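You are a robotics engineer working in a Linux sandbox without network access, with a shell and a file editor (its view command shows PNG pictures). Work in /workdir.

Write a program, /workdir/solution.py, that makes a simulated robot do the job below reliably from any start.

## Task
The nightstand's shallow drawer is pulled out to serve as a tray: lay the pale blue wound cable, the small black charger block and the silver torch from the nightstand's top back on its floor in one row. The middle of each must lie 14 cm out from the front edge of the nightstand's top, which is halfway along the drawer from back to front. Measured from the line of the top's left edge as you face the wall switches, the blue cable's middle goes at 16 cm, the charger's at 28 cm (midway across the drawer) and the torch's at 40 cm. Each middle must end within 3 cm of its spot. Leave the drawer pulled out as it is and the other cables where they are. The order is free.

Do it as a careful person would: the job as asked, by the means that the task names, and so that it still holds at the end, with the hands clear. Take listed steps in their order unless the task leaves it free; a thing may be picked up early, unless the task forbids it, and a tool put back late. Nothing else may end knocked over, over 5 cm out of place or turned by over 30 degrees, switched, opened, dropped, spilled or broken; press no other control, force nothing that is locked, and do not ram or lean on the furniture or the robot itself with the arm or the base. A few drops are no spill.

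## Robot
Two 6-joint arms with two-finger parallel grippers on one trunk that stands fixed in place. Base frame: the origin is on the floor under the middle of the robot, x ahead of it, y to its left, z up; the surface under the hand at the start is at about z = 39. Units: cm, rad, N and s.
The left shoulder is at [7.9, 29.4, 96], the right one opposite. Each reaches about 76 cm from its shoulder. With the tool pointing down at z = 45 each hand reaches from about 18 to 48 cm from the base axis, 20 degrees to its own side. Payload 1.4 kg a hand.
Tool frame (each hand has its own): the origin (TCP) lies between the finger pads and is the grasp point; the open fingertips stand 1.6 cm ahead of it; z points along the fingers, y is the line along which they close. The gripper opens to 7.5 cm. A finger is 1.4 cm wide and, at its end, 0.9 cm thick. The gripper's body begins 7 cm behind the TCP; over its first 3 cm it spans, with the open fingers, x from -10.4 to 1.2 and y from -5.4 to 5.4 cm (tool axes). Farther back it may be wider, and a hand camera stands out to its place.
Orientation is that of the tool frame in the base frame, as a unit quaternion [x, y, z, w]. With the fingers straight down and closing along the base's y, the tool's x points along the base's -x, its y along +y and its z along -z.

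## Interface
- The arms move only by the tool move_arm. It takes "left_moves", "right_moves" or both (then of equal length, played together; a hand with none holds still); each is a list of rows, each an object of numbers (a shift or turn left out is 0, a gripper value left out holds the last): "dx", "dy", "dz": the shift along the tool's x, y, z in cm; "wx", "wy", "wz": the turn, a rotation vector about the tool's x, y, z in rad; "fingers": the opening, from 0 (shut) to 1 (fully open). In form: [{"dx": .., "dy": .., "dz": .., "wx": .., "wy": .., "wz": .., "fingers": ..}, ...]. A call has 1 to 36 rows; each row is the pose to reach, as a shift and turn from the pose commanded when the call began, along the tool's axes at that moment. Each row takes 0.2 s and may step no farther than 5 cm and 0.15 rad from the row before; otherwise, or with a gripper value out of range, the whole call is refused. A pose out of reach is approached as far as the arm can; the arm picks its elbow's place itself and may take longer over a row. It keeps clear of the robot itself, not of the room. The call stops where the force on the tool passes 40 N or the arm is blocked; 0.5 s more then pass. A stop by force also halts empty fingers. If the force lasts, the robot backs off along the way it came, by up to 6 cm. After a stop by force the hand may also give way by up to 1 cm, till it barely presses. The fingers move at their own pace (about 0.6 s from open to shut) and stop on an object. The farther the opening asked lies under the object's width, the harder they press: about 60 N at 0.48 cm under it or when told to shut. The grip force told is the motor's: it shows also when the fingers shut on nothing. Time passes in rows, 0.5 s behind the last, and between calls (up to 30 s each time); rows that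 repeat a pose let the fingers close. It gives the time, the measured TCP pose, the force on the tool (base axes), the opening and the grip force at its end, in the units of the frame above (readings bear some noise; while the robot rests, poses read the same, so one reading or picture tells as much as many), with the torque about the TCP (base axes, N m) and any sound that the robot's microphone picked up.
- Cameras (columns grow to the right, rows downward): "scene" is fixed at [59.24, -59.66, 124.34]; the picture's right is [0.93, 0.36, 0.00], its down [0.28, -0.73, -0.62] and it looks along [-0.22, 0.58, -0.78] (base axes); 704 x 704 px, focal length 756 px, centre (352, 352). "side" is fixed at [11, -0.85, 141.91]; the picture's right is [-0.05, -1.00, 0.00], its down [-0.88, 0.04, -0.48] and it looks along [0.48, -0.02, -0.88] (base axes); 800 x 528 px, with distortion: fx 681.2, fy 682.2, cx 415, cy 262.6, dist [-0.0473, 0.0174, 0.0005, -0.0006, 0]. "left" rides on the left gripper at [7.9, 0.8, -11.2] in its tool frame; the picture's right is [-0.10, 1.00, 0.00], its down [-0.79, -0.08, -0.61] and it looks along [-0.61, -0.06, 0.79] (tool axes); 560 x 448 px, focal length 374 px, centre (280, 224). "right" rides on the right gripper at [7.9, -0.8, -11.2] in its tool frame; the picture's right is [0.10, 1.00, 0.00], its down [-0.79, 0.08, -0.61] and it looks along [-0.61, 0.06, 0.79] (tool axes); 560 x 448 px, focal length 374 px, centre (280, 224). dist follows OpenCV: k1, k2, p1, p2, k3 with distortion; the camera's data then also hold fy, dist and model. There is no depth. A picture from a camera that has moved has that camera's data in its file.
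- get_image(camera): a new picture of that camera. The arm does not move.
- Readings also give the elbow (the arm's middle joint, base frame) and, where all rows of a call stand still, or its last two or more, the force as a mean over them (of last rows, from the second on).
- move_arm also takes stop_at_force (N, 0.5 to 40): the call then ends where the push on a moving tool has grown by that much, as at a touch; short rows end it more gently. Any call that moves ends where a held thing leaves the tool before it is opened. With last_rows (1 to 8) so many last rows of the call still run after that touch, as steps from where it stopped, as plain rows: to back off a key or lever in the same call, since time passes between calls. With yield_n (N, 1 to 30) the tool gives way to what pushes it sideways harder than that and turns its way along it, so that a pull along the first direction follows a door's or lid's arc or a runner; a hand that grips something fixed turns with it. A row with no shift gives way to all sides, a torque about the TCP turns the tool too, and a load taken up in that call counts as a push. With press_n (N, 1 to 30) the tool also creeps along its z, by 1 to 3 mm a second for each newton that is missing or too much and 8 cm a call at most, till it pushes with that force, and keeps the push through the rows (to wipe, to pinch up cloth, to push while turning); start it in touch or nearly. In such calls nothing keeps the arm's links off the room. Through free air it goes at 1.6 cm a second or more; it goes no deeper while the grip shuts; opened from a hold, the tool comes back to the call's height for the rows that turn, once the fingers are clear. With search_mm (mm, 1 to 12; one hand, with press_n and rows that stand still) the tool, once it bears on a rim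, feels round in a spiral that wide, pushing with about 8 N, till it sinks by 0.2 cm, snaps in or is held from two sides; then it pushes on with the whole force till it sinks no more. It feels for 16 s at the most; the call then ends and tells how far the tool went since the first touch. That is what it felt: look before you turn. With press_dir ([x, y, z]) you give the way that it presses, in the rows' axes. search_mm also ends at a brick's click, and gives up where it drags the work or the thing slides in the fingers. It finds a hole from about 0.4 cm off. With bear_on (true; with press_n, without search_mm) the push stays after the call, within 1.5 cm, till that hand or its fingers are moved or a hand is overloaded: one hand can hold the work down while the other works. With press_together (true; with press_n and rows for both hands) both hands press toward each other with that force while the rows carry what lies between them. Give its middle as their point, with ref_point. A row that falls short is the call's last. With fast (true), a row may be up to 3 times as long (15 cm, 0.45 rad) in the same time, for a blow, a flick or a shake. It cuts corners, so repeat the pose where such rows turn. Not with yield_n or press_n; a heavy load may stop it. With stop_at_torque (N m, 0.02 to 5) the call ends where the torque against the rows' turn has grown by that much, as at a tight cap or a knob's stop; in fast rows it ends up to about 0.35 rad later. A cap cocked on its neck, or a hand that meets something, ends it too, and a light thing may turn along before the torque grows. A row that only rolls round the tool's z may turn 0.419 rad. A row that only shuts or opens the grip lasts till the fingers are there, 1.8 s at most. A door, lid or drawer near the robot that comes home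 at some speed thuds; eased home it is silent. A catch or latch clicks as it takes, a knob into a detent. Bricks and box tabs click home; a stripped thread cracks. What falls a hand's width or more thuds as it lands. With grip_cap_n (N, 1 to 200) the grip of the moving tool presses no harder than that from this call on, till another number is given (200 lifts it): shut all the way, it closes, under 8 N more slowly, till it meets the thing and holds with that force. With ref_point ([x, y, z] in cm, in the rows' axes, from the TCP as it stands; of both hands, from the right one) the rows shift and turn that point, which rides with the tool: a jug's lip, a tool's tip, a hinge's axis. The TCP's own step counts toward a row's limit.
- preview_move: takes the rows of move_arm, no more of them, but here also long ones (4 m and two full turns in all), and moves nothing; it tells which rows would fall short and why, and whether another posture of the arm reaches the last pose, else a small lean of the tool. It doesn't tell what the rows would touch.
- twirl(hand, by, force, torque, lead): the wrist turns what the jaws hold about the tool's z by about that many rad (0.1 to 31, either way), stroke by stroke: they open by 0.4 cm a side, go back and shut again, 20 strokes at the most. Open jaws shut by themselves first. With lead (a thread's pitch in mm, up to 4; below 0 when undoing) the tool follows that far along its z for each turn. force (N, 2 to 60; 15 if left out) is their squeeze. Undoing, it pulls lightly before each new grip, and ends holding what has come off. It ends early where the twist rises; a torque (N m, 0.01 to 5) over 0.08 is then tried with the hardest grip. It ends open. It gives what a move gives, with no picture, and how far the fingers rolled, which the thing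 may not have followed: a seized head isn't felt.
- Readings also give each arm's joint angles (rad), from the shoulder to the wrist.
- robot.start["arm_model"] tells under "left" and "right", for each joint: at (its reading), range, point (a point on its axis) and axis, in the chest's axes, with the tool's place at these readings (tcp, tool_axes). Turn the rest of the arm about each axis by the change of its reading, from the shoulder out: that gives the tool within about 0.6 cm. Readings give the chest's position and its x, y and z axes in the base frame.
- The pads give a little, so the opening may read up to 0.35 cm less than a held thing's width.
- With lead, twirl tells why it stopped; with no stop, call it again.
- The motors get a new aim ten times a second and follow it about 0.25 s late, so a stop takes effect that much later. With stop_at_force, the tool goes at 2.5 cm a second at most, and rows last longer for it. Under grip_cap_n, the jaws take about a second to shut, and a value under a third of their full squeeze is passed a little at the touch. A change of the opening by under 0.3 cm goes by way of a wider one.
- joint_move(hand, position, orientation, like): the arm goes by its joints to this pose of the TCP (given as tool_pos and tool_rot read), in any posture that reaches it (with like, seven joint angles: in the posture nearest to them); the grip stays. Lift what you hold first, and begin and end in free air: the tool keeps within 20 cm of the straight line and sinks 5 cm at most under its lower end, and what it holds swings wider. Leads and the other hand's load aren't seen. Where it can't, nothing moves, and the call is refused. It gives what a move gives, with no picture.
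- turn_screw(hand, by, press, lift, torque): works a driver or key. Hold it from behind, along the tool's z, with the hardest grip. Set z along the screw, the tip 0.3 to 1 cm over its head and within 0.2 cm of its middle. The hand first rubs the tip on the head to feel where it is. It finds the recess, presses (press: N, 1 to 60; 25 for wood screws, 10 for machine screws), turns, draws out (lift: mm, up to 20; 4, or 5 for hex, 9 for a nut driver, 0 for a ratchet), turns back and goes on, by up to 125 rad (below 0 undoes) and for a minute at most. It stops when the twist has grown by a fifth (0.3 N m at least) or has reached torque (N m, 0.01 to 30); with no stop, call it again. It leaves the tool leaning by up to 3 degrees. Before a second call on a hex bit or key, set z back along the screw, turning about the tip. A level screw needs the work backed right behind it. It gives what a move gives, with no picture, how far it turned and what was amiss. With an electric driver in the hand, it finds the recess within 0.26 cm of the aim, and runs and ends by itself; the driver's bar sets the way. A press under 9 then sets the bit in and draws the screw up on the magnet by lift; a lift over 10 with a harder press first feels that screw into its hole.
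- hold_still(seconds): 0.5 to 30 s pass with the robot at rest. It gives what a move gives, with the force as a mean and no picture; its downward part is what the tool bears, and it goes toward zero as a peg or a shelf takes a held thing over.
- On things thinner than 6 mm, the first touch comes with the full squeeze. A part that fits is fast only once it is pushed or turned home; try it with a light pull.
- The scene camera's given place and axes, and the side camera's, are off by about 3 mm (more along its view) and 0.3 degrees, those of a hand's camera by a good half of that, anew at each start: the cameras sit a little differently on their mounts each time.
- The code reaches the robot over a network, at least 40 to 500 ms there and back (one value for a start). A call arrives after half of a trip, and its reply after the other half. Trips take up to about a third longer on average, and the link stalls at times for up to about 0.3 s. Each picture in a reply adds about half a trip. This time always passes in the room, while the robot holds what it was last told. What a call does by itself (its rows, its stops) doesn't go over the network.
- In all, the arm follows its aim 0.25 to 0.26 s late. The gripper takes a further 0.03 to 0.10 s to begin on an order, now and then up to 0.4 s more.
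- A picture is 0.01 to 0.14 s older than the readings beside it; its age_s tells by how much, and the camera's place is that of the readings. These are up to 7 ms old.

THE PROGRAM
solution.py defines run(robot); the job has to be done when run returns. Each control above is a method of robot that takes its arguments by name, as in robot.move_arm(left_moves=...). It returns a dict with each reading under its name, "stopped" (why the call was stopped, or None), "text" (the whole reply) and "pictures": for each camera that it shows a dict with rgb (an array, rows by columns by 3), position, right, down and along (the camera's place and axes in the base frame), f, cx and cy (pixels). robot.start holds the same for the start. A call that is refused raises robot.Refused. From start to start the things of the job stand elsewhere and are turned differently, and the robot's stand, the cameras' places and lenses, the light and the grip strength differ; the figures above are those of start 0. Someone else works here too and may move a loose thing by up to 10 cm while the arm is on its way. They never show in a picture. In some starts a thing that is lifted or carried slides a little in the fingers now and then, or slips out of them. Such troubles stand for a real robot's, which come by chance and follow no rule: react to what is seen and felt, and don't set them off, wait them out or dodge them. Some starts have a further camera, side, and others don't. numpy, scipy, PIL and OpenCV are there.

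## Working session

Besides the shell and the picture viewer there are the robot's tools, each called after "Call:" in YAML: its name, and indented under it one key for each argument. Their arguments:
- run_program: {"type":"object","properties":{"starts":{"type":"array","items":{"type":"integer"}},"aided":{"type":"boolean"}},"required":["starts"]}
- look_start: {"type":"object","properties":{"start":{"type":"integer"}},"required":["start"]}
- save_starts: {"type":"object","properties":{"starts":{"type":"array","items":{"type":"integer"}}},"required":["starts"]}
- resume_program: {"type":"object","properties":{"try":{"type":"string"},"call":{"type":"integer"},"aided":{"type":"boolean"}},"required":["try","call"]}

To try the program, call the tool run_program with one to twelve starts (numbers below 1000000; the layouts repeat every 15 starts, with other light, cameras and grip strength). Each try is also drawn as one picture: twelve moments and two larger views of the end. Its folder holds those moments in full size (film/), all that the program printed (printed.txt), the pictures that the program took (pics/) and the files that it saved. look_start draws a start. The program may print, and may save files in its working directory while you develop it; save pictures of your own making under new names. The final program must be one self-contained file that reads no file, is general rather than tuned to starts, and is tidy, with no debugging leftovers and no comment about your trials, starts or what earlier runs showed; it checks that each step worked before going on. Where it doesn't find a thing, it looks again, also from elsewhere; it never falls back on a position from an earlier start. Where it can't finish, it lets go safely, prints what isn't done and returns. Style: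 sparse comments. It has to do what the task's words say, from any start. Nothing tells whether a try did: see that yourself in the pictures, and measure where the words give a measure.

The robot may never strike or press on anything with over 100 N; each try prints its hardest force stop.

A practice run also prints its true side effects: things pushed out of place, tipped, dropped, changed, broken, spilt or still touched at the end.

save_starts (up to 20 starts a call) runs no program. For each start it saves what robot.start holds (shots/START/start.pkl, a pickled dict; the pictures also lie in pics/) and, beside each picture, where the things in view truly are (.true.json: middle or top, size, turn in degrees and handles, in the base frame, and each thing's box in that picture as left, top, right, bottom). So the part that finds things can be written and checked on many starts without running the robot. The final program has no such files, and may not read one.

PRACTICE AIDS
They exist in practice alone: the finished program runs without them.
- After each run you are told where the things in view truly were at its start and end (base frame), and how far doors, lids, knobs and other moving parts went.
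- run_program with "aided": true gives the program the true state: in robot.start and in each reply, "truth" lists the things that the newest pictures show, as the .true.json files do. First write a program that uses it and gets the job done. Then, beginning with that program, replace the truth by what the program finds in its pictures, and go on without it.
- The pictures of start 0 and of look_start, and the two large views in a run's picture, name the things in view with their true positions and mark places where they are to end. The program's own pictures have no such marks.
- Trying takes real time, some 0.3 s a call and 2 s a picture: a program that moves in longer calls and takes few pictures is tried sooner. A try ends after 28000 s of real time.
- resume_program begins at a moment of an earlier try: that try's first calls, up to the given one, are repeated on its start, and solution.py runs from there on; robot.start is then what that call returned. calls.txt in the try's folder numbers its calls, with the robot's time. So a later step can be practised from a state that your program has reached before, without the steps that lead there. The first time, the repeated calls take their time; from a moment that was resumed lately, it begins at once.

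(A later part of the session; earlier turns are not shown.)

View /workdir/runs/054_start90008/film.png

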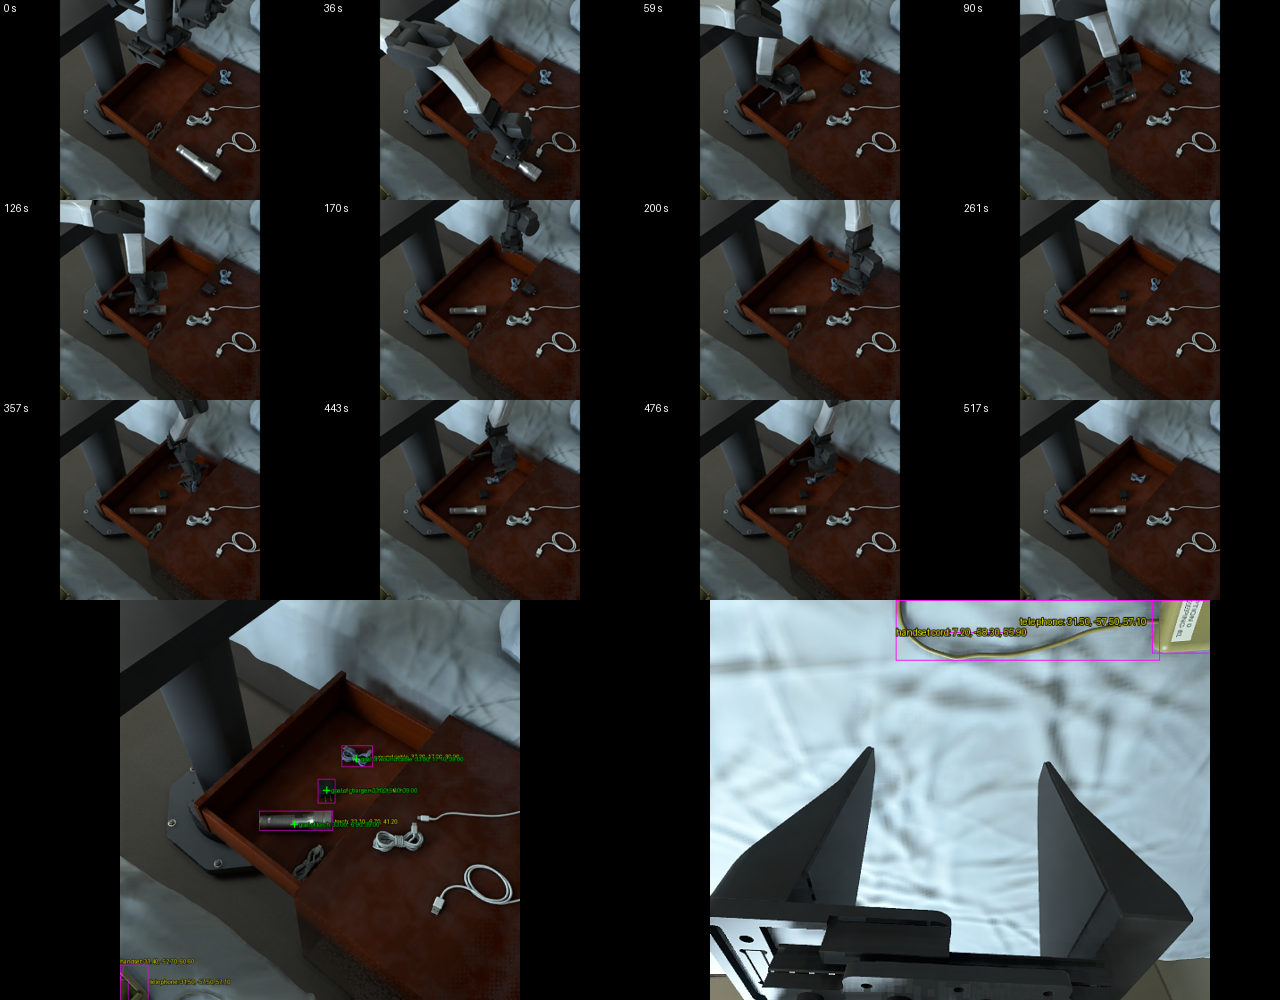

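```bash
cd /workdir/dev; cat p3_arm.py p4_job.py
```

```text
class Arm:
    """One arm. Its aim is the pose last commanded, its pose the one read."""

    def __init__(self, robot, hand):
        self.robot, self.hand = robot, hand
        self.note(robot.start)
        self.aim = self.pose.copy()
        self.parked = False

    def note(self, reply):
        turn = Rotation.from_quat(reply[f"{self.hand}_tool_rot"]) * FINGERS_DOWN.inv()
        self.pose = np.r_[reply[f"{self.hand}_tool_pos"], turn.as_euler("ZYX", degrees=True) * (1, -1, 1)]
        self.gap = reply[f"{self.hand}_finger_gap"]
        self.joints = reply[f"{self.hand}_joint angles"]

    def command(self, control, goal, **arguments):
        """Gives the robot a call that takes this arm to the goal; false if it did not get there."""
        try:
            reply = control(**arguments)
        except self.robot.Refused as refusal:
            print(f"A move of the {self.hand} arm was refused: {refusal}")
            return False
        self.note(reply)
        short = "out of reach" in reply["text"] and (np.abs(wrap(self.pose - goal)) > (1, 1, 1.5, 3, 3, 3)).any()
        if reply["stopped"] or short:
            print(f"The {self.hand} arm was stopped: {reply['stopped'] or 'out of reach'}")
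            self.aim = self.pose.copy()
            self.note(self.robot.hold_still(seconds=1.0))  # the fingers may still be closing
            return False
        self.aim = goal.copy()
        return True

    def path(self, goal, step):
        """Poses from the aim to the goal, eased at both ends."""
        for count in itertools.count(2):
            t = np.linspace(0, 1, count + 1)
            poses = between(self.hand, self.aim, goal, t - 0.6 * np.sin(2 * np.pi * t) / (2 * np.pi))
            turns = (rotation(poses[:-1]).inv() * rotation(poses[1:])).magnitude()
            if np.linalg.norm(np.diff(poses[:, :3], axis=0), axis=1).max() <= step and turns.max() <= 0.11:
                return poses[1:]

    def follow(self, poses, gaps, **options):
        """Sends the poses as rows; false if the robot stopped on the way."""
        self.parked = False
        for first in range(0, len(poses), 22):
            part = poses[first:first + 22]
            back = rotation(self.aim).inv()
            steps = np.c_[back.apply(part[:, :3] - self.aim[:3]), (back * rotation(part)).as_rotvec()]
            rows = [dict(zip(("dx", "dy", "dz", "wx", "wy", "wz"), step.tolist())) for step in steps]
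            for row, gap in zip(rows, gaps[first:]):
                row["fingers"] = float(np.clip(gap / FULL_GAP, 0, 1))
            if not self.command(self.robot.move_arm, part[-1], **{f"{self.hand}_moves": rows}, **options):
                return False
        return True

    def move(self, goal, step=4.5, gap=None):
        poses = self.path(goal, step)
        return self.follow(poses, [] if gap is None else [gap] * len(poses))

    def touch_down(self, goal):
        """Comes down on the goal in small steps till the hand stops sinking, and eases off.

        Gives the height of the touch over the goal, or None if the arm was stopped.
        """
        height, sinking = self.pose[2] - goal[2], False
        while height > -1.3 and self.joints[1] < SHOULDER_STOP:
            step = 0.7 if height > 2.2 else 0.33
            target = raised(self.aim, -step)
            if height > 2.0:
                target[:2] += np.clip(0.7 * (goal[:2] - self.pose[:2]), -0.7, 0.7)
            if not self.move(target, 0.5):
                return None
            sunk = height - (self.pose[2] - goal[2])
            height -= max(sunk, 0)
            if sunk < 0.4 * step and (sinking and height < 1.3 or self.pose[2] - self.aim[2] > TOUCH_LAG):
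                break
            sinking = sinking or sunk > 0.6 * step
        self.rise(goal[2] + height + 0.1)
        return height

    def set_gap(self, gap, lift, **options):
        shares = np.minimum(np.arange(1, 9) / 6, 1)
        poses = np.array([raised(self.aim, lift * share) for share in shares])
        return self.follow(poses, self.gap + (gap - self.gap) * shares, **options)

    def shut(self, force):
        """Keeps the fingertips near the ground as they close; true if they have taken a proper hold."""
        lift = tip_depth(self.aim, THINNEST_GRIP) - tip_depth(self.aim, self.gap) - 0.3
        self.set_gap(0, lift, grip_cap_n=force)
        return THINNEST_GRIP < self.gap < THICKEST_GRIP

    def let_go(self, gap):
        """Takes the fingertips off the ground as they open."""
        self.set_gap(gap, 0.8)

    @property
    def holding(self):
        return self.gap > 0.5

    def rise(self, z, step=3.0):
        return self.aim[2] >= z or self.move(raised(self.aim, z - self.aim[2]), step)

    def lift(self, z):
        """Lifts the load till it reads that height, a little at first; false if it gives way in the fingers."""
        gap = self.gap
        for height in (min(self.aim[2] + 3.5, z + 1), z + 1):
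            if not self.rise(height, 1.5) or abs(self.gap - gap) > 0.3:
                return False
        return self.pose[2] > z - 0.3 or self.rise(self.aim[2] + z - self.pose[2], 1.5)

    def set_down(self, goal):
        """Takes the load over the goal at its present height and lowers it till it rests."""
        height = self.aim[2] - goal[2]
        return (self.move(raised(goal, height), 1.0 if height < CLOSE else 2.5)
                and self.move(raised(goal, min(height, CLOSE + 1)), 2.0) and self.touch_down(goal) is not None)

    def station(self, bearing):
        bearing *= 1 if self.hand == "left" else -1
        return np.r_[ARM_AXIS[self.hand] + turned([32.0, 0.0], bearing), STATION_Z, bearing, 0.0, 0.0]

    def swing(self, bearing):
        """Goes by the joints, which also makes the aim known again after a stop."""
        goal = self.station(bearing)
        arrived = self.command(self.robot.joint_move, goal, hand=self.hand, position=goal[:3].tolist(),
                               orientation=rotation(goal).as_quat().tolist(), like=list(self.joints))
        self.parked = arrived and bearing == ASIDE
        return arrived

    def park(self):
        """Swings the open hand out of the fixed cameras' sight."""
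        if not self.parked:
            self.rise(self.aim[2] + 3 if self.aim[2] < TRAVEL_Z else 0, 1.5)
            self.rise(TRAVEL_Z)
            self.move(self.station(AHEAD), gap=FULL_GAP)
            self.swing(ASIDE)

    def go_over(self, pose, gap):
        if not (self.swing(AHEAD) if self.parked else self.rise(TRAVEL_Z)):
            return False
        high = raised(pose, max(TRAVEL_Z - pose[2], 1.0))
        return self.move(high, gap=gap) and self.move(pose, 3.0)


class Job:
    def __init__(self, robot):
        self.robot = robot
        self.arms = {hand: Arm(robot, hand) for hand in HANDS}
        self.cameras = [camera for camera in ("scene", "side") if camera in robot.start["pictures"]]
        self.stand = None
        self.others = None
        self.views = []
        self.places = dict.fromkeys(FROM_LEFT)
        self.yaws = dict.fromkeys(FROM_LEFT)
        self.doubted = {}
        self.laid = dict.fromkeys(FROM_LEFT, False)  # set down by the hand, rather than dropped or slid
        self.failed = {name: [] for name in FROM_LEFT}
        self.moves = dict.fromkeys(FROM_LEFT, 0)

    def view(self, camera):
        return View(self.robot.get_image(camera=camera)["pictures"][camera], self.arms.get(camera))

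    def overviews(self, arm):
        """The drawer and the top, seen from above by the hand's camera."""
        arm.swing(AHEAD)
        y = 14.0 if arm.hand == "left" else -14.0
        views = [self.view(arm.hand) for tilt in (-10, 18) if arm.move(np.array([35.0, y, 87.0, 0, tilt, 0]))]
        arm.park()
        return views

    def survey(self, thorough):
        """Finds the nightstand and the things with the fixed cameras and, if thorough, with the hands' too."""
        for arm in self.arms.values():
            arm.park()
        fixed = [self.view(camera) for camera in self.cameras]
        moving = [view for arm in self.arms.values() for view in self.overviews(arm)] if thorough else []
        self.stand = self.stand or find_stand(fixed, moving)
        if not self.stand:
            return
        self.views = [view.align(self.stand) for view in fixed]
        marks = landmarks(self.views, self.stand)
        self.views += [view.align(self.stand, marks) for view in moving]
        if self.others is None:
            self.others = clutter(self.views, self.stand) & ~ON_TOP
        for name, least in LEAST_MATCH.items():
            least -= 0.1 * thorough
            self.places[name] = find_thing(self.views, self.stand, name, least, self.others, self.yaws[name])

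    def miss(self, name):
        """How far the thing lies from its spot, if it is seen on the drawer's floor."""
        place = self.places[name]
        return np.linalg.norm(place.xy - spot(self.stand, name)) if place and place.z == FLOOR_Z else np.inf

    def todo(self):
        return [name for name, moves in self.moves.items()
                if not self.laid[name] or self.miss(name) > min(GOOD_ENOUGH + 0.2 * moves, SURELY_WITHIN)]

    def approach(self, name, place, grasp, leeway, least_match):
        """Brings the open hand round the thing by its camera; gives the pose that it came down on, or None."""
        arm, seen = self.arms[grasp.hand], place
        point = place.from_base(grasp.pose[:2])
        trust = (0.5, 1.0) if name == "torch" else (1.0, 1.0)  # seen end on, the torch's length tells little
        clear, heights = arm.go_over(raised(grasp.pose, HOVER), FULL_GAP), [CLOSE + 1, CLOSE]
        while clear and heights:
            seen = sight(self.view(arm.hand), name, Frame(seen.xy, seen.yaw, place.z), least_match)
            offset = seen and trust * (place.from_base(seen.to_base(point)) - point)
            if seen is None or np.linalg.norm(offset) > leeway or abs(wrap(seen.yaw - place.yaw)) > 25:
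                print(f"The {name} does not lie as the survey showed.")
                return None
            pose = reachable(arm.hand, grasp.pose + np.r_[turned(offset, place.yaw), 0, 0, 0, 0])
            clear = (arm.move(raised(pose, arm.aim[2] - pose[2]), 1.0, grasp.gap)
                     and arm.move(raised(pose, heights.pop(0)), 1.0))
        touch = arm.touch_down(pose) if clear else None
        if touch is None or touch > 1.8:
            print(f"The hand met something above the {name}.")
            self.failed[name].append(grasp.pose)
            return None
        return pose

    def transfer(self, move):
        """Carries out the move; false if the thing was not taken up."""
        name, grasp, release = move.name, move.grasp, move.release
        arm, place = self.arms[grasp.hand], self.places[name]
        # A large offset or a poor match may mean that the thing was moved, so it calls for a second survey.
        confirmed = name in self.doubted and np.linalg.norm(self.doubted[name] - place.xy) < 1.0
        self.doubted[name] = place.xy
        leeway, least_match = (5.0, 0.4) if confirmed else (2.8, 0.57)
        pose = self.approach(name, place, grasp, leeway, least_match)
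        if pose is None:
            self.failed[name] += [grasp.pose] * int(confirmed)
            return False
        # The arm's own error, as seen at the grasp, turns with it round its axis.
        swing = twist(arm.hand, pose) - pose[3] - twist(arm.hand, release) + release[3]
        shift = turned(pose[:2] - grasp.pose[:2], swing)
        release = reachable(arm.hand, release + np.r_[shift, 0, 0, pose[4] - grasp.pose[4], 0])
        z = move.height if grasp.lifts else arm.pose[2]
        del self.doubted[name]
        self.laid[name], self.yaws[name] = False, None
        taken = arm.shut(GRIP_FORCE[name]) and arm.lift(z)
        if not taken:
            print(f"The fingers got no firm hold of the {name}.")
            self.failed[name].append(grasp.pose)
            if arm.holding and arm.pose[2] > pose[2] + 1.5:
                arm.set_down(pose)
        elif arm.set_down(release) and arm.holding:
            self.moves[name] += 1
            self.laid[name], self.yaws[name] = grasp.lifts, move.final_yaw
        elif arm.holding:
            print(f"The way is blocked: the {name} goes back.")
            if not (arm.lift(z) and arm.set_down(pose)) and arm.holding:
                arm.touch_down(raised(arm.aim, FLOOR_Z - arm.aim[2]))
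        arm.let_go(grasp.gap)
        return taken

    def drag(self, move):
        """Slides the thing with the shut fingertips on its back; false if they did not come to bear on it."""
        name, arm, place = move.name, self.arms[move.grasp.hand], self.places[move.name]
        self.failed[name].append(move.grasp.pose)
        self.laid[name], self.yaws[name] = False, None
        if not arm.go_over(raised(move.release, HOVER), 0):
            return False
        seen = sight(self.view(arm.hand), name, place, 0.4) or place
        shift = np.r_[(seen.xy - place.xy).clip(-1.5, 1.5), 0, 0, 0, 0]
        start, end = (reachable(arm.hand, pose + shift) for pose in (move.grasp.pose, move.release))
        there = arm.move(raised(end, CLOSE), 2.0) and arm.move(raised(start, CLOSE), 1.0)
        touch = arm.touch_down(start) if there else None
        bearing = touch is not None and abs(touch) < 1.2 and arm.move(raised(arm.aim, -DRAG_PRESS), 0.5)
        # The hand leaves on the level in any case, as it may be under the top.
        return arm.move(raised(end, arm.aim[2] - end[2]), 0.7) and bearing

    def next_move(self, names):
        """The torch goes first, as it needs room in the drawer; then whichever is easier to take."""
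        moves = [plan(Room(self.stand, clutter(self.views, self.stand, name, place)), name, place, self.failed[name])
                 for name, place in self.places.items() if place and name in names]
        first = "torch" if len(self.failed["torch"]) < 3 else None
        return min(filter(None, moves), key=lambda move: (move.name != first, move.cost), default=None)

    def work(self):
        failures = 0
        for _ in range(ROUNDS):
            thorough = failures > 1 or len(self.cameras) < 2
            self.survey(thorough)
            todo = self.todo()
            if not todo:
                return
            move = self.next_move(["torch"] if "torch" in todo and not thorough else todo)
            if move:
                carry_out = self.transfer if move.grasp.gap else self.drag
                failures = 0 if carry_out(move) else failures + 1
            else:
                failures += 2
            if failures > 7:
                break
        self.survey(True)


def run(robot):
    job = Job(robot)
    job.work()
    for name in FROM_LEFT:
        if not job.places[name]:
            print(f"Not done: the {name} was not found.")
        elif job.miss(name) == np.inf:
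            print(f"Not done: the {name} still lies on the top.")
        elif not job.laid[name]:
            print(f"Not done: the {name} fell or slid to {job.miss(name):.1f} cm from its spot and was not laid anew.")
        else:
            verdict = "Done" if job.miss(name) <= SURELY_WITHIN else "Not done"
            print(f"{verdict}: the {name} lies {job.miss(name):.1f} cm from its spot.")
```

```bash
cd /workdir/dev; cat p1_head.py
```

```text
"""Lays the blue cable, the charger and the torch in a row in the nightstand's open drawer."""
import itertools
from dataclasses import dataclass

import cv2
import numpy as np
from scipy import ndimage, optimize
from scipy.spatial.transform import Rotation

# Lengths are in cm, angles in degrees.
# Nightstand frame: origin under the middle of the top's front edge, x to the wall, y to the left.
TOP_Z, FLOOR_Z = 52.0, 39.0
TOP = (0.0, 43.0, -28.0, 28.0)
FLOOR = (-28.2, 0.0, -23.55, 23.55)
WHOLE_FLOOR = (-28.2, 6.0, -23.55, 23.55)  # with the part under the top
PANEL = (-30.0, -28.2, -25.3, 25.3)
LEFT_SIDE = (-28.2, 6.0, 23.55, 25.0)
RIGHT_SIDE = (-28.2, 6.0, -25.0, -23.55)
PANEL_Z, SIDE_Z = 49.6, 48.2
SOLIDS = [(TOP, TOP_Z), (WHOLE_FLOOR, FLOOR_Z), (PANEL, PANEL_Z), (LEFT_SIDE, SIDE_Z), (RIGHT_SIDE, SIDE_Z),
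          ((43.0, 99.0, -99.0, 99.0), 199.0),   # wall
          ((-99.0, 43.0, 31.0, 99.0), 59.0),    # left bed
          ((-99.0, 43.0, -99.0, -38.0), 58.0),  # right bed
          ((-2.0, 43.0, 34.0, 99.0), 90.0), ((0.0, 43.0, -99.0, -42.0), 105.0)]  # pillows
CLUTTER_HEIGHT = 2.8

ROW_OUT = 14.0
FROM_LEFT = {"torch": 40.0, "cable": 16.0, "charger": 28.0}
GOOD_ENOUGH, SURELY_WITHIN = 1.7, 2.5  # of the 3 cm allowed, the rest is left for errors of sight
ROUNDS = 20
THINNEST_GRIP, THICKEST_GRIP = 1.9, 6.5

HANDS = ("left", "right")
ARM_AXIS = {"left": np.array([6.0, 30.0]), "right": np.array([6.0, -30.0])}
SHOULDER_OUT, SHOULDER_Z = 2.0, 96.0
SHOULDER_STOP = 1.99  # rad; the sagging arm meets its stop before the reading does
UPPER_ARM, FOREARM, WRIST_LINK = 26.4, 25.23, 7.4
TRUNK_FRONT = 22.0  # the forearm stays ahead of this
WRIST_IN_TOOL = np.array([-4.4, 0.0, -16.63])
FULL_GAP = 7.5
PAD_AHEAD = 0.4  # the wedge-shaped fingers bear this far ahead of the TCP
FINGERS_DOWN = Rotation.from_quat([0, 1, 0, 0])
MAX_TILT = 52
CARRY_Z, TRAVEL_Z, STATION_Z = 60.0, 63.0, 86.0
AHEAD, ASIDE = -20, 100  # bearings from the arm's axis, outward: over the drawer, and out of the cameras' sight
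HOVER, CLOSE, LOW_CARRY = 6.0, 2.6, 5.0  # heights over the grasp
TOUCH_LAG = 1.1  # the joints' friction alone holds the hand less far above its aim


def wrap(angle):
    return (angle + 180.0) % 360.0 - 180.0


def turned(xy, angle):
    c, s = np.cos(np.radians(angle)), np.sin(np.radians(angle))
    xy = np.asarray(xy, float)
    return np.stack([c * xy[..., 0] - s * xy[..., 1], s * xy[..., 0] + c * xy[..., 1]], -1)


@dataclass
class Frame:
    """A level frame: where the nightstand stands, or where a thing's middle lies on the surface z."""
    xy: np.ndarray
    yaw: float
    z: float = 0.0

    def to_base(self, points):
        points = np.array(points, float)
        points[..., :2] = turned(points[..., :2], self.yaw) + self.xy
        points[..., 2:] += self.z
        return points

    def from_base(self, points):
        points = np.array(points, float)
        points[..., :2] = turned(points[..., :2] - self.xy, -self.yaw)
        points[..., 2:] -= self.z
        return points


def block(x0, x1, y0, y1, z0, z1):
    return np.array(list(itertools.product((x0, x1), (y0, y1), (z0, z1))), float)


def drum(*sections):
    """A round body along x, from (x, radius) sections that each rest on the surface."""
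    a = np.radians(np.arange(0, 360, 30))
    return np.vstack([np.c_[np.full(len(a), x), r * np.cos(a), r + r * np.sin(a)] for x, r in sections])


def lump(x, y, rx, ry, z0, z1):
    a = np.radians(np.arange(0, 360, 36))
    rings = ((0.7, z0), (1.0, (z0 + z1) / 2), (0.7, z1))
    return np.vstack([np.c_[x + k * rx * np.cos(a), y + k * ry * np.sin(a), np.full(len(a), z)] for k, z in rings])


def chamfered(x0, x1, y0, y1, z0, z1, cut):
    return np.vstack([block(x0 + a, x1 - a, y0 + b, y1 - b, z0 + c, z1 - c) for a, b, c in cut * (1 - np.eye(3))])


# Convex parts of each thing, about its middle, with x along its length.
SHAPES = {
    "torch": [drum((-8.35, 1.6), (2.3, 1.75)), drum((2.3, 1.75), (4.3, 2.15), (8.35, 2.2))],
    "cable": [lump(-1.9, 0.9, 1.7, 1.75, 0.0, 2.1), lump(2.1, 1.0, 1.75, 1.65, 0.0, 2.1),
              lump(0.0, 0.9, 1.2, 1.2, 0.0, 2.2), block(-3.6, -2.4, -2.15, 0.15, 1.2, 1.9),
              np.vstack([block(0.1, 0.6, -1.35, -0.25, 0.1, 0.8), block(2.9, 3.4, -2.35, -1.15, 0.1, 0.7)])],
    "charger": [chamfered(-2.9, 1.3, -1.8, 1.8, 0.0, 2.3, 0.25)],
}
# Ways to hold each thing: the point gripped, the hand's turn from the thing's x, the width there, a cost.
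GRIPS = {
    "torch": [((x, 0.0), turn, 3.4 + abs(turn) / 25, cost + (turn / 7) ** 2) for turn in (-15, 0, 15)
              for x, cost in ((-1.5, 1), (-2.5, 0), (-3.5, 1.2), (-4.5, 3), (-6, 4), (-7, 6), (-7.6, 12),
                              (-8.2, 20), (-8.8, 30), (0, 4), (1, 6))]
    + [((x, 0.0), 0, 4.4, 2 * x) for x in (5.5, 7)],
    "cable": [((-0.5 - turn / 38, 0.4), turn, 4.2 + abs(turn) / 24, (turn / 18) ** 2) for turn in range(-45, 46, 9)]
    + [((x, 0.2), 0, 5.0, 12.0) for x in (-1.8, 1.8)],
    "charger": [((-0.8, 0.0), turn, 3.6 + abs(turn) / 22, (turn / 10) ** 2) for turn in range(-30, 31, 10)]
    + [((-2.2, 0.0), 0, 3.6, 9.0), ((0.0, 0.0), 90, 5.8, 10.0)],
}
LEANS = {"torch": range(-21, 22, 7), "cable": range(-8, 9, 4), "charger": range(-8, 9, 4)}
DIP = {"torch": 0, "cable": 4, "charger": 0}  # a lean that keeps a finger from riding over the cable's low plug
GRIP_FORCE = {"torch": 200, "cable": 20, "charger": 200}  # N
LONGEST_LEVER = 5.0  # gripped farther from its middle, a thing is drawn along instead of lifted
CROWDING_COST = {TOP_Z: 8, FLOOR_Z: 22}  # in the drawer, what crowds the hand is mostly wood that does not yield
MOST_CROWDING, MOST_SQUEEZE = 1.3, 1.7
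DRAG_COST, DRAG_LENGTH = 30.0, 6.0
DRAG_PRESS = 1.2  # how far the soft arm aims below the thing's back


# A tool pose is (x, y, z, heading, tilt, lean): fingers down, then leaned about the heading,
# tilted toward it, and closing across it.
def rotation(pose):
    angles = np.asarray(pose, float)[..., 3:] * (1, -1, 1)
    return Rotation.from_euler("ZYX", angles, degrees=True) * FINGERS_DOWN


def raised(pose, height):
    return pose + np.array([0, 0, height, 0, 0, 0])


def reach_margin(hand, poses):
    """How far inside the arm's limits the poses lie, in cm or a like measure of angle."""
    axes = rotation(poses).as_matrix()
    wrist = poses[:, :3] + axes @ WRIST_IN_TOOL
    out = wrist[:, :2] - ARM_AXIS[hand]
    radius = np.linalg.norm(out, axis=1)
    out = np.c_[out / radius[:, None], np.zeros(len(poses))]
    across = np.cross([0, 0, 1], out)
    pitch = np.arctan2(axes[:, 2, 2], (axes[:, :, 2] * out).sum(1))
    link = out * np.cos(pitch)[:, None] + np.outer(np.sin(pitch), [0, 0, 1])
    roll = np.arccos(np.clip((np.cross(across, link) * axes[:, :, 0]).sum(1), -1, 1))
    r = radius - SHOULDER_OUT - WRIST_LINK * np.cos(pitch)
    z = wrist[:, 2] - SHOULDER_Z - WRIST_LINK * np.sin(pitch)
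    span, slope = np.hypot(r, z), np.arctan2(z, r)
    upper = slope + np.arccos(np.clip((UPPER_ARM**2 + span**2 - FOREARM**2) / (2 * UPPER_ARM * span), -1, 1))
    fore = slope - np.arccos(np.clip((FOREARM**2 + span**2 - UPPER_ARM**2) / (2 * FOREARM * span), -1, 1))
    bend = fore - pitch
    inward = np.degrees(np.arctan2(out[:, 1], out[:, 0])) * -np.sign(ARM_AXIS[hand][1])
    lowest = np.interp(inward, (49, 55, 63), (-0.46, -0.28, -0.16))  # the upper arm has to clear the trunk
    off_trunk = wrist[:, 0] - WRIST_LINK * link[:, 0] - TRUNK_FRONT
    return np.min([51.3 - span, 15 * (upper - lowest), off_trunk, 10 * (2.05 - roll),
                   10 * (1.77 - bend), 10 * (bend + 1.29)], axis=0)


def reachable(hand, pose):
    """The pose, tilted or drawn in as little as brings it within reach."""
    inward = ARM_AXIS[hand] - pose[:2]
    inward /= np.linalg.norm(inward)
    changes = sorted(itertools.product(np.arange(0, 5, 0.25), range(-8, 9, 2)), key=lambda c: 8 * c[0] + abs(c[1]))
    poses = pose + np.array([(*inward * draw, 0, 0, tilt, 0) for draw, tilt in changes])
    return poses[np.argmax((reach_margin(hand, poses) > 0) & (poses[:, 4] <= MAX_TILT))]


def twist(hand, poses):
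    out = poses[..., :2] - ARM_AXIS[hand]
    return wrap(poses[..., 3] - np.degrees(np.arctan2(out[..., 1], out[..., 0])))


def between(hand, start, goal, shares):
    """Poses at these shares of the way, which swings round the arm's axis."""
    ends = []
    for pose in (start, goal):
        x, y = pose[:2] - ARM_AXIS[hand]
        ends.append(np.r_[np.hypot(x, y), np.degrees(np.arctan2(y, x)), pose[2], twist(hand, pose), pose[4:]])
    poses = ends[0] + np.outer(shares, ends[1] - ends[0])
    poses[:, 3] += poses[:, 1]
    poses[:, :2] = ARM_AXIS[hand] + turned(poses[:, :1] * (1, 0), poses[:, 1])
    return poses


def tip_depth(poses, gap):
    """How far the lowest corner of the fingertips lies under the TCP."""
    up = np.abs(rotation(poses).as_matrix()[..., 2, :])
    return 0.7 * up[..., 0] + (gap / 2 + 0.9) * up[..., 1] + 1.6 * up[..., 2]


def strain(hand, poses, margin):
    return 3 * np.maximum(1.6 - margin, 0) + (twist(hand, poses) / 90) ** 2


def hand_balls(gap):
    """Balls (x, y, z, radius) in the tool frame that cover the fingers, the body and the camera."""
    finger = [(0.3, 0.45, 0.8, 0.5), (-0.6, 0.45, 0.6, 0.5), (0.2, 0.5, -1.0, 0.6), (-2.3, 0.5, -1.0, 0.6),
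              (0.2, 0.7, -3.5, 0.8), (-4.6, 0.7, -3.2, 0.8), (-7.2, 0.8, -4.8, 0.8), (-9.7, 0.8, -5.6, 0.8)]
    balls = [(x, side * (gap / 2 + y), z, r) for x, y, z, r in finger for side in (1, -1)]
    balls += [(x, y, z, 1.0) for x in (0.3, -4.6, -9.5) for y in (-4.5, 0, 4.5) for z in (-7.8, -10)]
    balls += [(8.3, -0.8, -12, 1.7), (8.3, 0.8, -12, 1.7), (4.5, 0, -12.2, 1.2), (-4.4, 0, -16.6, 4.0)]
    return np.array(balls)


CELL = 0.25
MAP_X, MAP_Y = np.arange(-32, 45, CELL), np.arange(-30, 30, CELL)
MAP = np.stack(np.meshgrid(MAP_X, MAP_Y, indexing="ij"), -1)
ON_TOP = MAP[..., 0] > 0


def within(xy, rectangle, margin=0.0):
    x0, x1, y0, y1 = rectangle
    x, y = xy[..., 0], xy[..., 1]
    return (x > x0 + margin) & (x < x1 - margin) & (y > y0 + margin) & (y < y1 - margin)


def cells(xy):
    return (np.clip(np.rint((xy[..., 0] - MAP_X[0]) / CELL).astype(int), 0, len(MAP_X) - 1),
            np.clip(np.rint((xy[..., 1] - MAP_Y[0]) / CELL).astype(int), 0, len(MAP_Y) - 1))


def spot(stand, name):
    return stand.to_base([-ROW_OUT, TOP[3] - FROM_LEFT[name]])


class Room:
    """Distances to the furniture and to the loose things that lie on it."""

    def __init__(self, stand, clutter):
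        self.stand = stand
        self.to_clutter = ndimage.distance_transform_edt(~clutter) * CELL

    def crowding(self, poses, gap, underside=0.0):
        """How much of the clearance that the hand's pose errors call for is missing; endless if the wood is too near.

        The top counts as solid down to the underside given, so by default the way straight up is free as well.
        """
        balls = hand_balls(gap)
        centres = np.einsum("nij,kj->nki", rotation(poses).as_matrix(), balls[:, :3]) + poses[:, None, :3]
        centres[..., 2] += balls[:, 2] > 0  # the fingertips are meant to come down to the surface
        p = self.stand.from_base(centres)
        x, y, z = p[..., 0], p[..., 1], p[..., 2]
        above = z - np.where(x > 0, TOP_Z, FLOOR_Z) - CLUTTER_HEIGHT
        to_things = np.where((x > 0) & (z < underside), np.inf, np.hypot(self.to_clutter[cells(p)], above.clip(0)))
        to_solids = np.inf
        for (x0, x1, y0, y1), height in SOLIDS:
            bottom = underside if height == TOP_Z else 0.0
            gaps = np.maximum([x0 - x, y0 - y, bottom - z], [x - x1, y - y1, z - height])
            to_solids = np.minimum(to_solids, np.linalg.norm(gaps.clip(0), axis=0))
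        wanted = 0.6 + 0.11 * np.hypot(balls[:, 0], balls[:, 2])
        missing = wanted + balls[:, 3] - np.minimum(to_things, to_solids)
        return np.where(to_solids - balls[:, 3] < wanted / 2, np.inf, missing.clip(0)).max(1)

    def squeeze(self, name, middles, yaws, level):
        """How far the thing, laid in these ways, comes within a finger's width of others and of its ground's rim."""
        hull = cv2.convexHull(np.vstack(SHAPES[name])[:, :2].astype(np.float32))[:, 0]
        outline = np.vstack([hull + share * (np.roll(hull, 1, axis=0) - hull) for share in (0, 0.25, 0.5, 0.75)])
        p = self.stand.from_base(middles[:, None] + turned(outline[None], yaws[:, None]))
        (x0, x1, y0, y1), x, y = TOP if level == TOP_Z else FLOOR, p[..., 0], p[..., 1]
        free = np.min([self.to_clutter[cells(p)], x - x0, x1 - x, y - y0, y1 - y], axis=0)
        return np.maximum(2.0 - free.min(1), 0)


@dataclass
class Grasp:
    hand: str
    pose: np.ndarray
    gap: float
    held: Frame  # how the thing lies once the fingers have squared it
    cost: float

    @property
    def lifts(self):
        return np.linalg.norm(self.pose[:2] - self.held.xy) < LONGEST_LEVER


def likeness(poses, failed):
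    """A cost for poses like those that failed."""
    return sum(6 * np.exp(-((wrap(poses - pose) / (2, 2, 2, 20, 8, 10)) ** 2).sum(1)) for pose in failed)


def grasps(room, name, place, failed):
    """Reachable ways to take the thing, best first."""
    found = []
    waist = np.vstack(SHAPES[name])[:, 2].mean()
    slants = np.array(list(itertools.product(range(-16, MAX_TILT + 1, 4), LEANS[name])), float)
    for (point, turn, width, cost), flip, hand in itertools.product(GRIPS[name], (0, 180), HANDS):
        heading, squared = wrap(place.yaw + turn + flip), place.yaw + (turn if turn < 90 else 0)
        held = Frame(place.to_base(point) - turned(point, squared), squared, place.z)
        for gap in sorted({min(width + spare, FULL_GAP) for spare in (1.6, 2.4, 3.2)}):
            poses = np.c_[np.tile([*place.to_base(point), 0, heading], (len(slants), 1)), slants]
            heights = 0.25 + tip_depth(poses, gap)
            poses[:, 2] = place.z + heights
            ahead = PAD_AHEAD + (heights - waist) * np.tan(np.radians(poses[:, 4]))
            poses[:, :2] -= np.outer(ahead, turned((1, 0), heading))
            margin = np.minimum(reach_margin(hand, poses), reach_margin(hand, raised(poses, HOVER)))
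            poses, margin = poses[margin > 0], margin[margin > 0]
            if not len(poses):
                continue
            crowding = room.crowding(poses, gap)
            lean = (poses[:, 5] - (-DIP[name] if flip else DIP[name])) / max(LEANS[name])
            costs = (cost + (poses[:, 4] / 20) ** 2 + 10 * lean**2 + strain(hand, poses, margin)
                     + CROWDING_COST[place.z] * crowding + 1.5 * (width + 3.2 - gap) ** 2 + likeness(poses, failed))
            found += [Grasp(hand, poses[i], gap, held, costs[i])
                      for i in np.argsort(costs)[:2] if crowding[i] < MOST_CROWDING]
    return sorted(found, key=lambda grasp: grasp.cost)


def best_release(room, name, grasp, level, middles, turns, costs):
    """Of these ways to lay the held thing on that level, the one that costs least with its risks."""
    held = grasp.held
    poses = np.tile(raised(grasp.pose, level - held.z), (len(middles), 1))
    poses[:, :2] = middles + turned(grasp.pose[:2] - held.xy, turns)
    poses[:, 3] = wrap(poses[:, 3] + turns)
    margin = np.minimum(*(reach_margin(grasp.hand, raised(poses, h)) for h in (0, CARRY_Z - level - 1)))
    keep = margin > 0.3
    if not keep.any():
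        return np.inf, None
    poses, middles, turns, margin = poses[keep], middles[keep], turns[keep], margin[keep]
    squeeze = room.squeeze(name, middles, held.yaw + turns, level)
    crowding = room.crowding(poses, grasp.gap)
    costs = costs[keep] + 12 * crowding + 4 * squeeze + strain(grasp.hand, poses, margin) + np.abs(turns) / 90
    costs[(crowding > MOST_CROWDING) | (squeeze > MOST_SQUEEZE)] = np.inf
    for i in np.argsort(costs)[:min(np.isfinite(costs).sum(), 60)]:
        way = between(grasp.hand, grasp.pose, poses[i], np.linspace(0.1, 0.9, 9))
        way[:, 2] = CARRY_Z
        if reach_margin(grasp.hand, way).min() > 0:
            return costs[i], poses[i]
    return np.inf, None


def into_drawer(room, name, grasp):
    """Lays the thing on its spot or else, to be taken up anew, as near as the hand has room."""
    steps = (0, 0.7, -0.7, 2, -2, 4, -4, 6, -6)
    options = np.array(list(itertools.product(steps, (*steps, 8, -8), range(-180, 180, 10))), float)
    off, turns = np.linalg.norm(options[:, :2], axis=1), options[:, 2]
    askew = np.sin(np.radians(grasp.held.yaw + turns - room.stand.yaw)) ** 2 * (name == "torch")
    detour = (5 if grasp.held.z == TOP_Z else 12) + 0.3 * off + 0.8 * np.maximum(options[:, 0], 0) + askew
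    costs = np.where(off < 1.2, 2 * off + 14 * askew, detour)
    return best_release(room, name, grasp, FLOOR_Z, spot(room.stand, name) + options[:, :2], turns, costs)


def way_out(stand, name, place):
    """The bearing along which to slide the thing: on the top to the front edge, in the drawer to its spot."""
    x, y = spot(stand, name) - place.xy
    return stand.yaw + 180 if place.z == TOP_Z else np.degrees(np.arctan2(y, x))


def drawn_along(room, name, grasp):
    """Draws the held thing over its ground to where it is easier to take."""
    options = np.array(list(itertools.product((4, 6, 8), range(-30, 31, 10))), float)
    middles = grasp.held.xy + turned(options[:, :1] * (1, 0), way_out(room.stand, name, grasp.held) + options[:, 1])
    costs = 20 - options[:, 0] + (options[:, 1] / 20) ** 2
    return best_release(room, name, grasp, grasp.held.z, middles, np.zeros(len(options)), costs)


def carry_height(room, name, grasp, release):
    """Low within the drawer, if the thing and the hand have room all the way; else clear of all on the top."""
    way = raised(between(grasp.hand, grasp.pose, release, np.linspace(0.1, 0.9, 9)), LOW_CARRY)
    turns = way[:, 3] - grasp.pose[3]
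    middles = way[:, :2] + turned(grasp.held.xy - grasp.pose[:2], turns)
    low = (grasp.held.z == FLOOR_Z and reach_margin(grasp.hand, way).min() > 0
           and room.crowding(way, grasp.gap).max() < MOST_CROWDING
           and room.squeeze(name, middles, grasp.held.yaw + turns, FLOOR_Z).max() < MOST_SQUEEZE)
    return way[0, 2] if low else CARRY_Z


@dataclass
class Move:
    name: str
    grasp: Grasp
    release: np.ndarray
    cost: float
    height: float = CARRY_Z

    @property
    def final_yaw(self):
        return self.grasp.held.yaw + self.release[3] - self.grasp.pose[3]


def drags(room, name, place, failed):
    """Ways to slide the thing out of a tight place with the shut fingertips on its back."""
    slants = np.array(list(itertools.product(range(-180, 180, 15), range(-16, 49, 8), range(-48, 49, 8))), float)
    for part, swerve, hand in itertools.product(SHAPES[name][:3], (-35, 0, 35), HANDS):
        way = turned((1.0, 0.0), way_out(room.stand, name, place) + swerve)
        tip = place.to_base([*part[:, :2].mean(0), part[:, 2].max()]) - np.r_[0.7 * way, 0]
        poses = np.c_[np.tile(tip, (len(slants), 1)), slants]
        poses[:, :3] -= rotation(poses).apply([0, 0, 1.3]) - (0, 0, 0.4)
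        slide = np.r_[DRAG_LENGTH * way, 0, 0, 0, 0]
        margin = np.min([reach_margin(hand, raised(poses + share * slide, height))
                         for share, height in ((0, -DRAG_PRESS), (1, -DRAG_PRESS), (1, HOVER))], axis=0)
        poses, margin = poses[margin > 0], margin[margin > 0]
        if not len(poses):
            continue
        crowding = np.max([room.crowding(raised(poses + slide, -DRAG_PRESS), 0), room.crowding(poses, 0, SIDE_Z),
                           room.crowding(raised(poses, CLOSE), 0, SIDE_Z)], axis=0)
        squeeze = room.squeeze(name, (place.xy + slide[:2])[None], np.array([place.yaw]), place.z)
        costs = (DRAG_COST + ((poses[:, 4:] / 25) ** 2).sum(1) + (swerve / 35) ** 2 + np.linalg.norm(tip[:2] - place.xy)
                 + strain(hand, poses, margin) + CROWDING_COST[FLOOR_Z] * crowding + 2 * squeeze
                 + likeness(poses, failed))
        i = np.argmin(np.where(crowding < MOST_CROWDING, costs, np.inf))
        if crowding[i] < MOST_CROWDING:
            yield Move(name, Grasp(hand, poses[i], 0.0, place, costs[i]), poses[i] + slide, costs[i])


def plan(room, name, place, failed):
    """The best move of the thing toward its spot, or None."""
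    best, least = None, np.inf
    for grasp in grasps(room, name, place, failed)[:30]:
        if grasp.cost < least:
            cost, release = (into_drawer if grasp.lifts else drawn_along)(room, name, grasp)
            if grasp.cost + cost < least:
                least = grasp.cost + cost
                best = Move(name, grasp, release, least, carry_height(room, name, grasp, release))
    if least > DRAG_COST and place.z == FLOOR_Z:
        best = min(filter(None, [best, *drags(room, name, place, failed)]), key=lambda move: move.cost, default=None)
    return best
```

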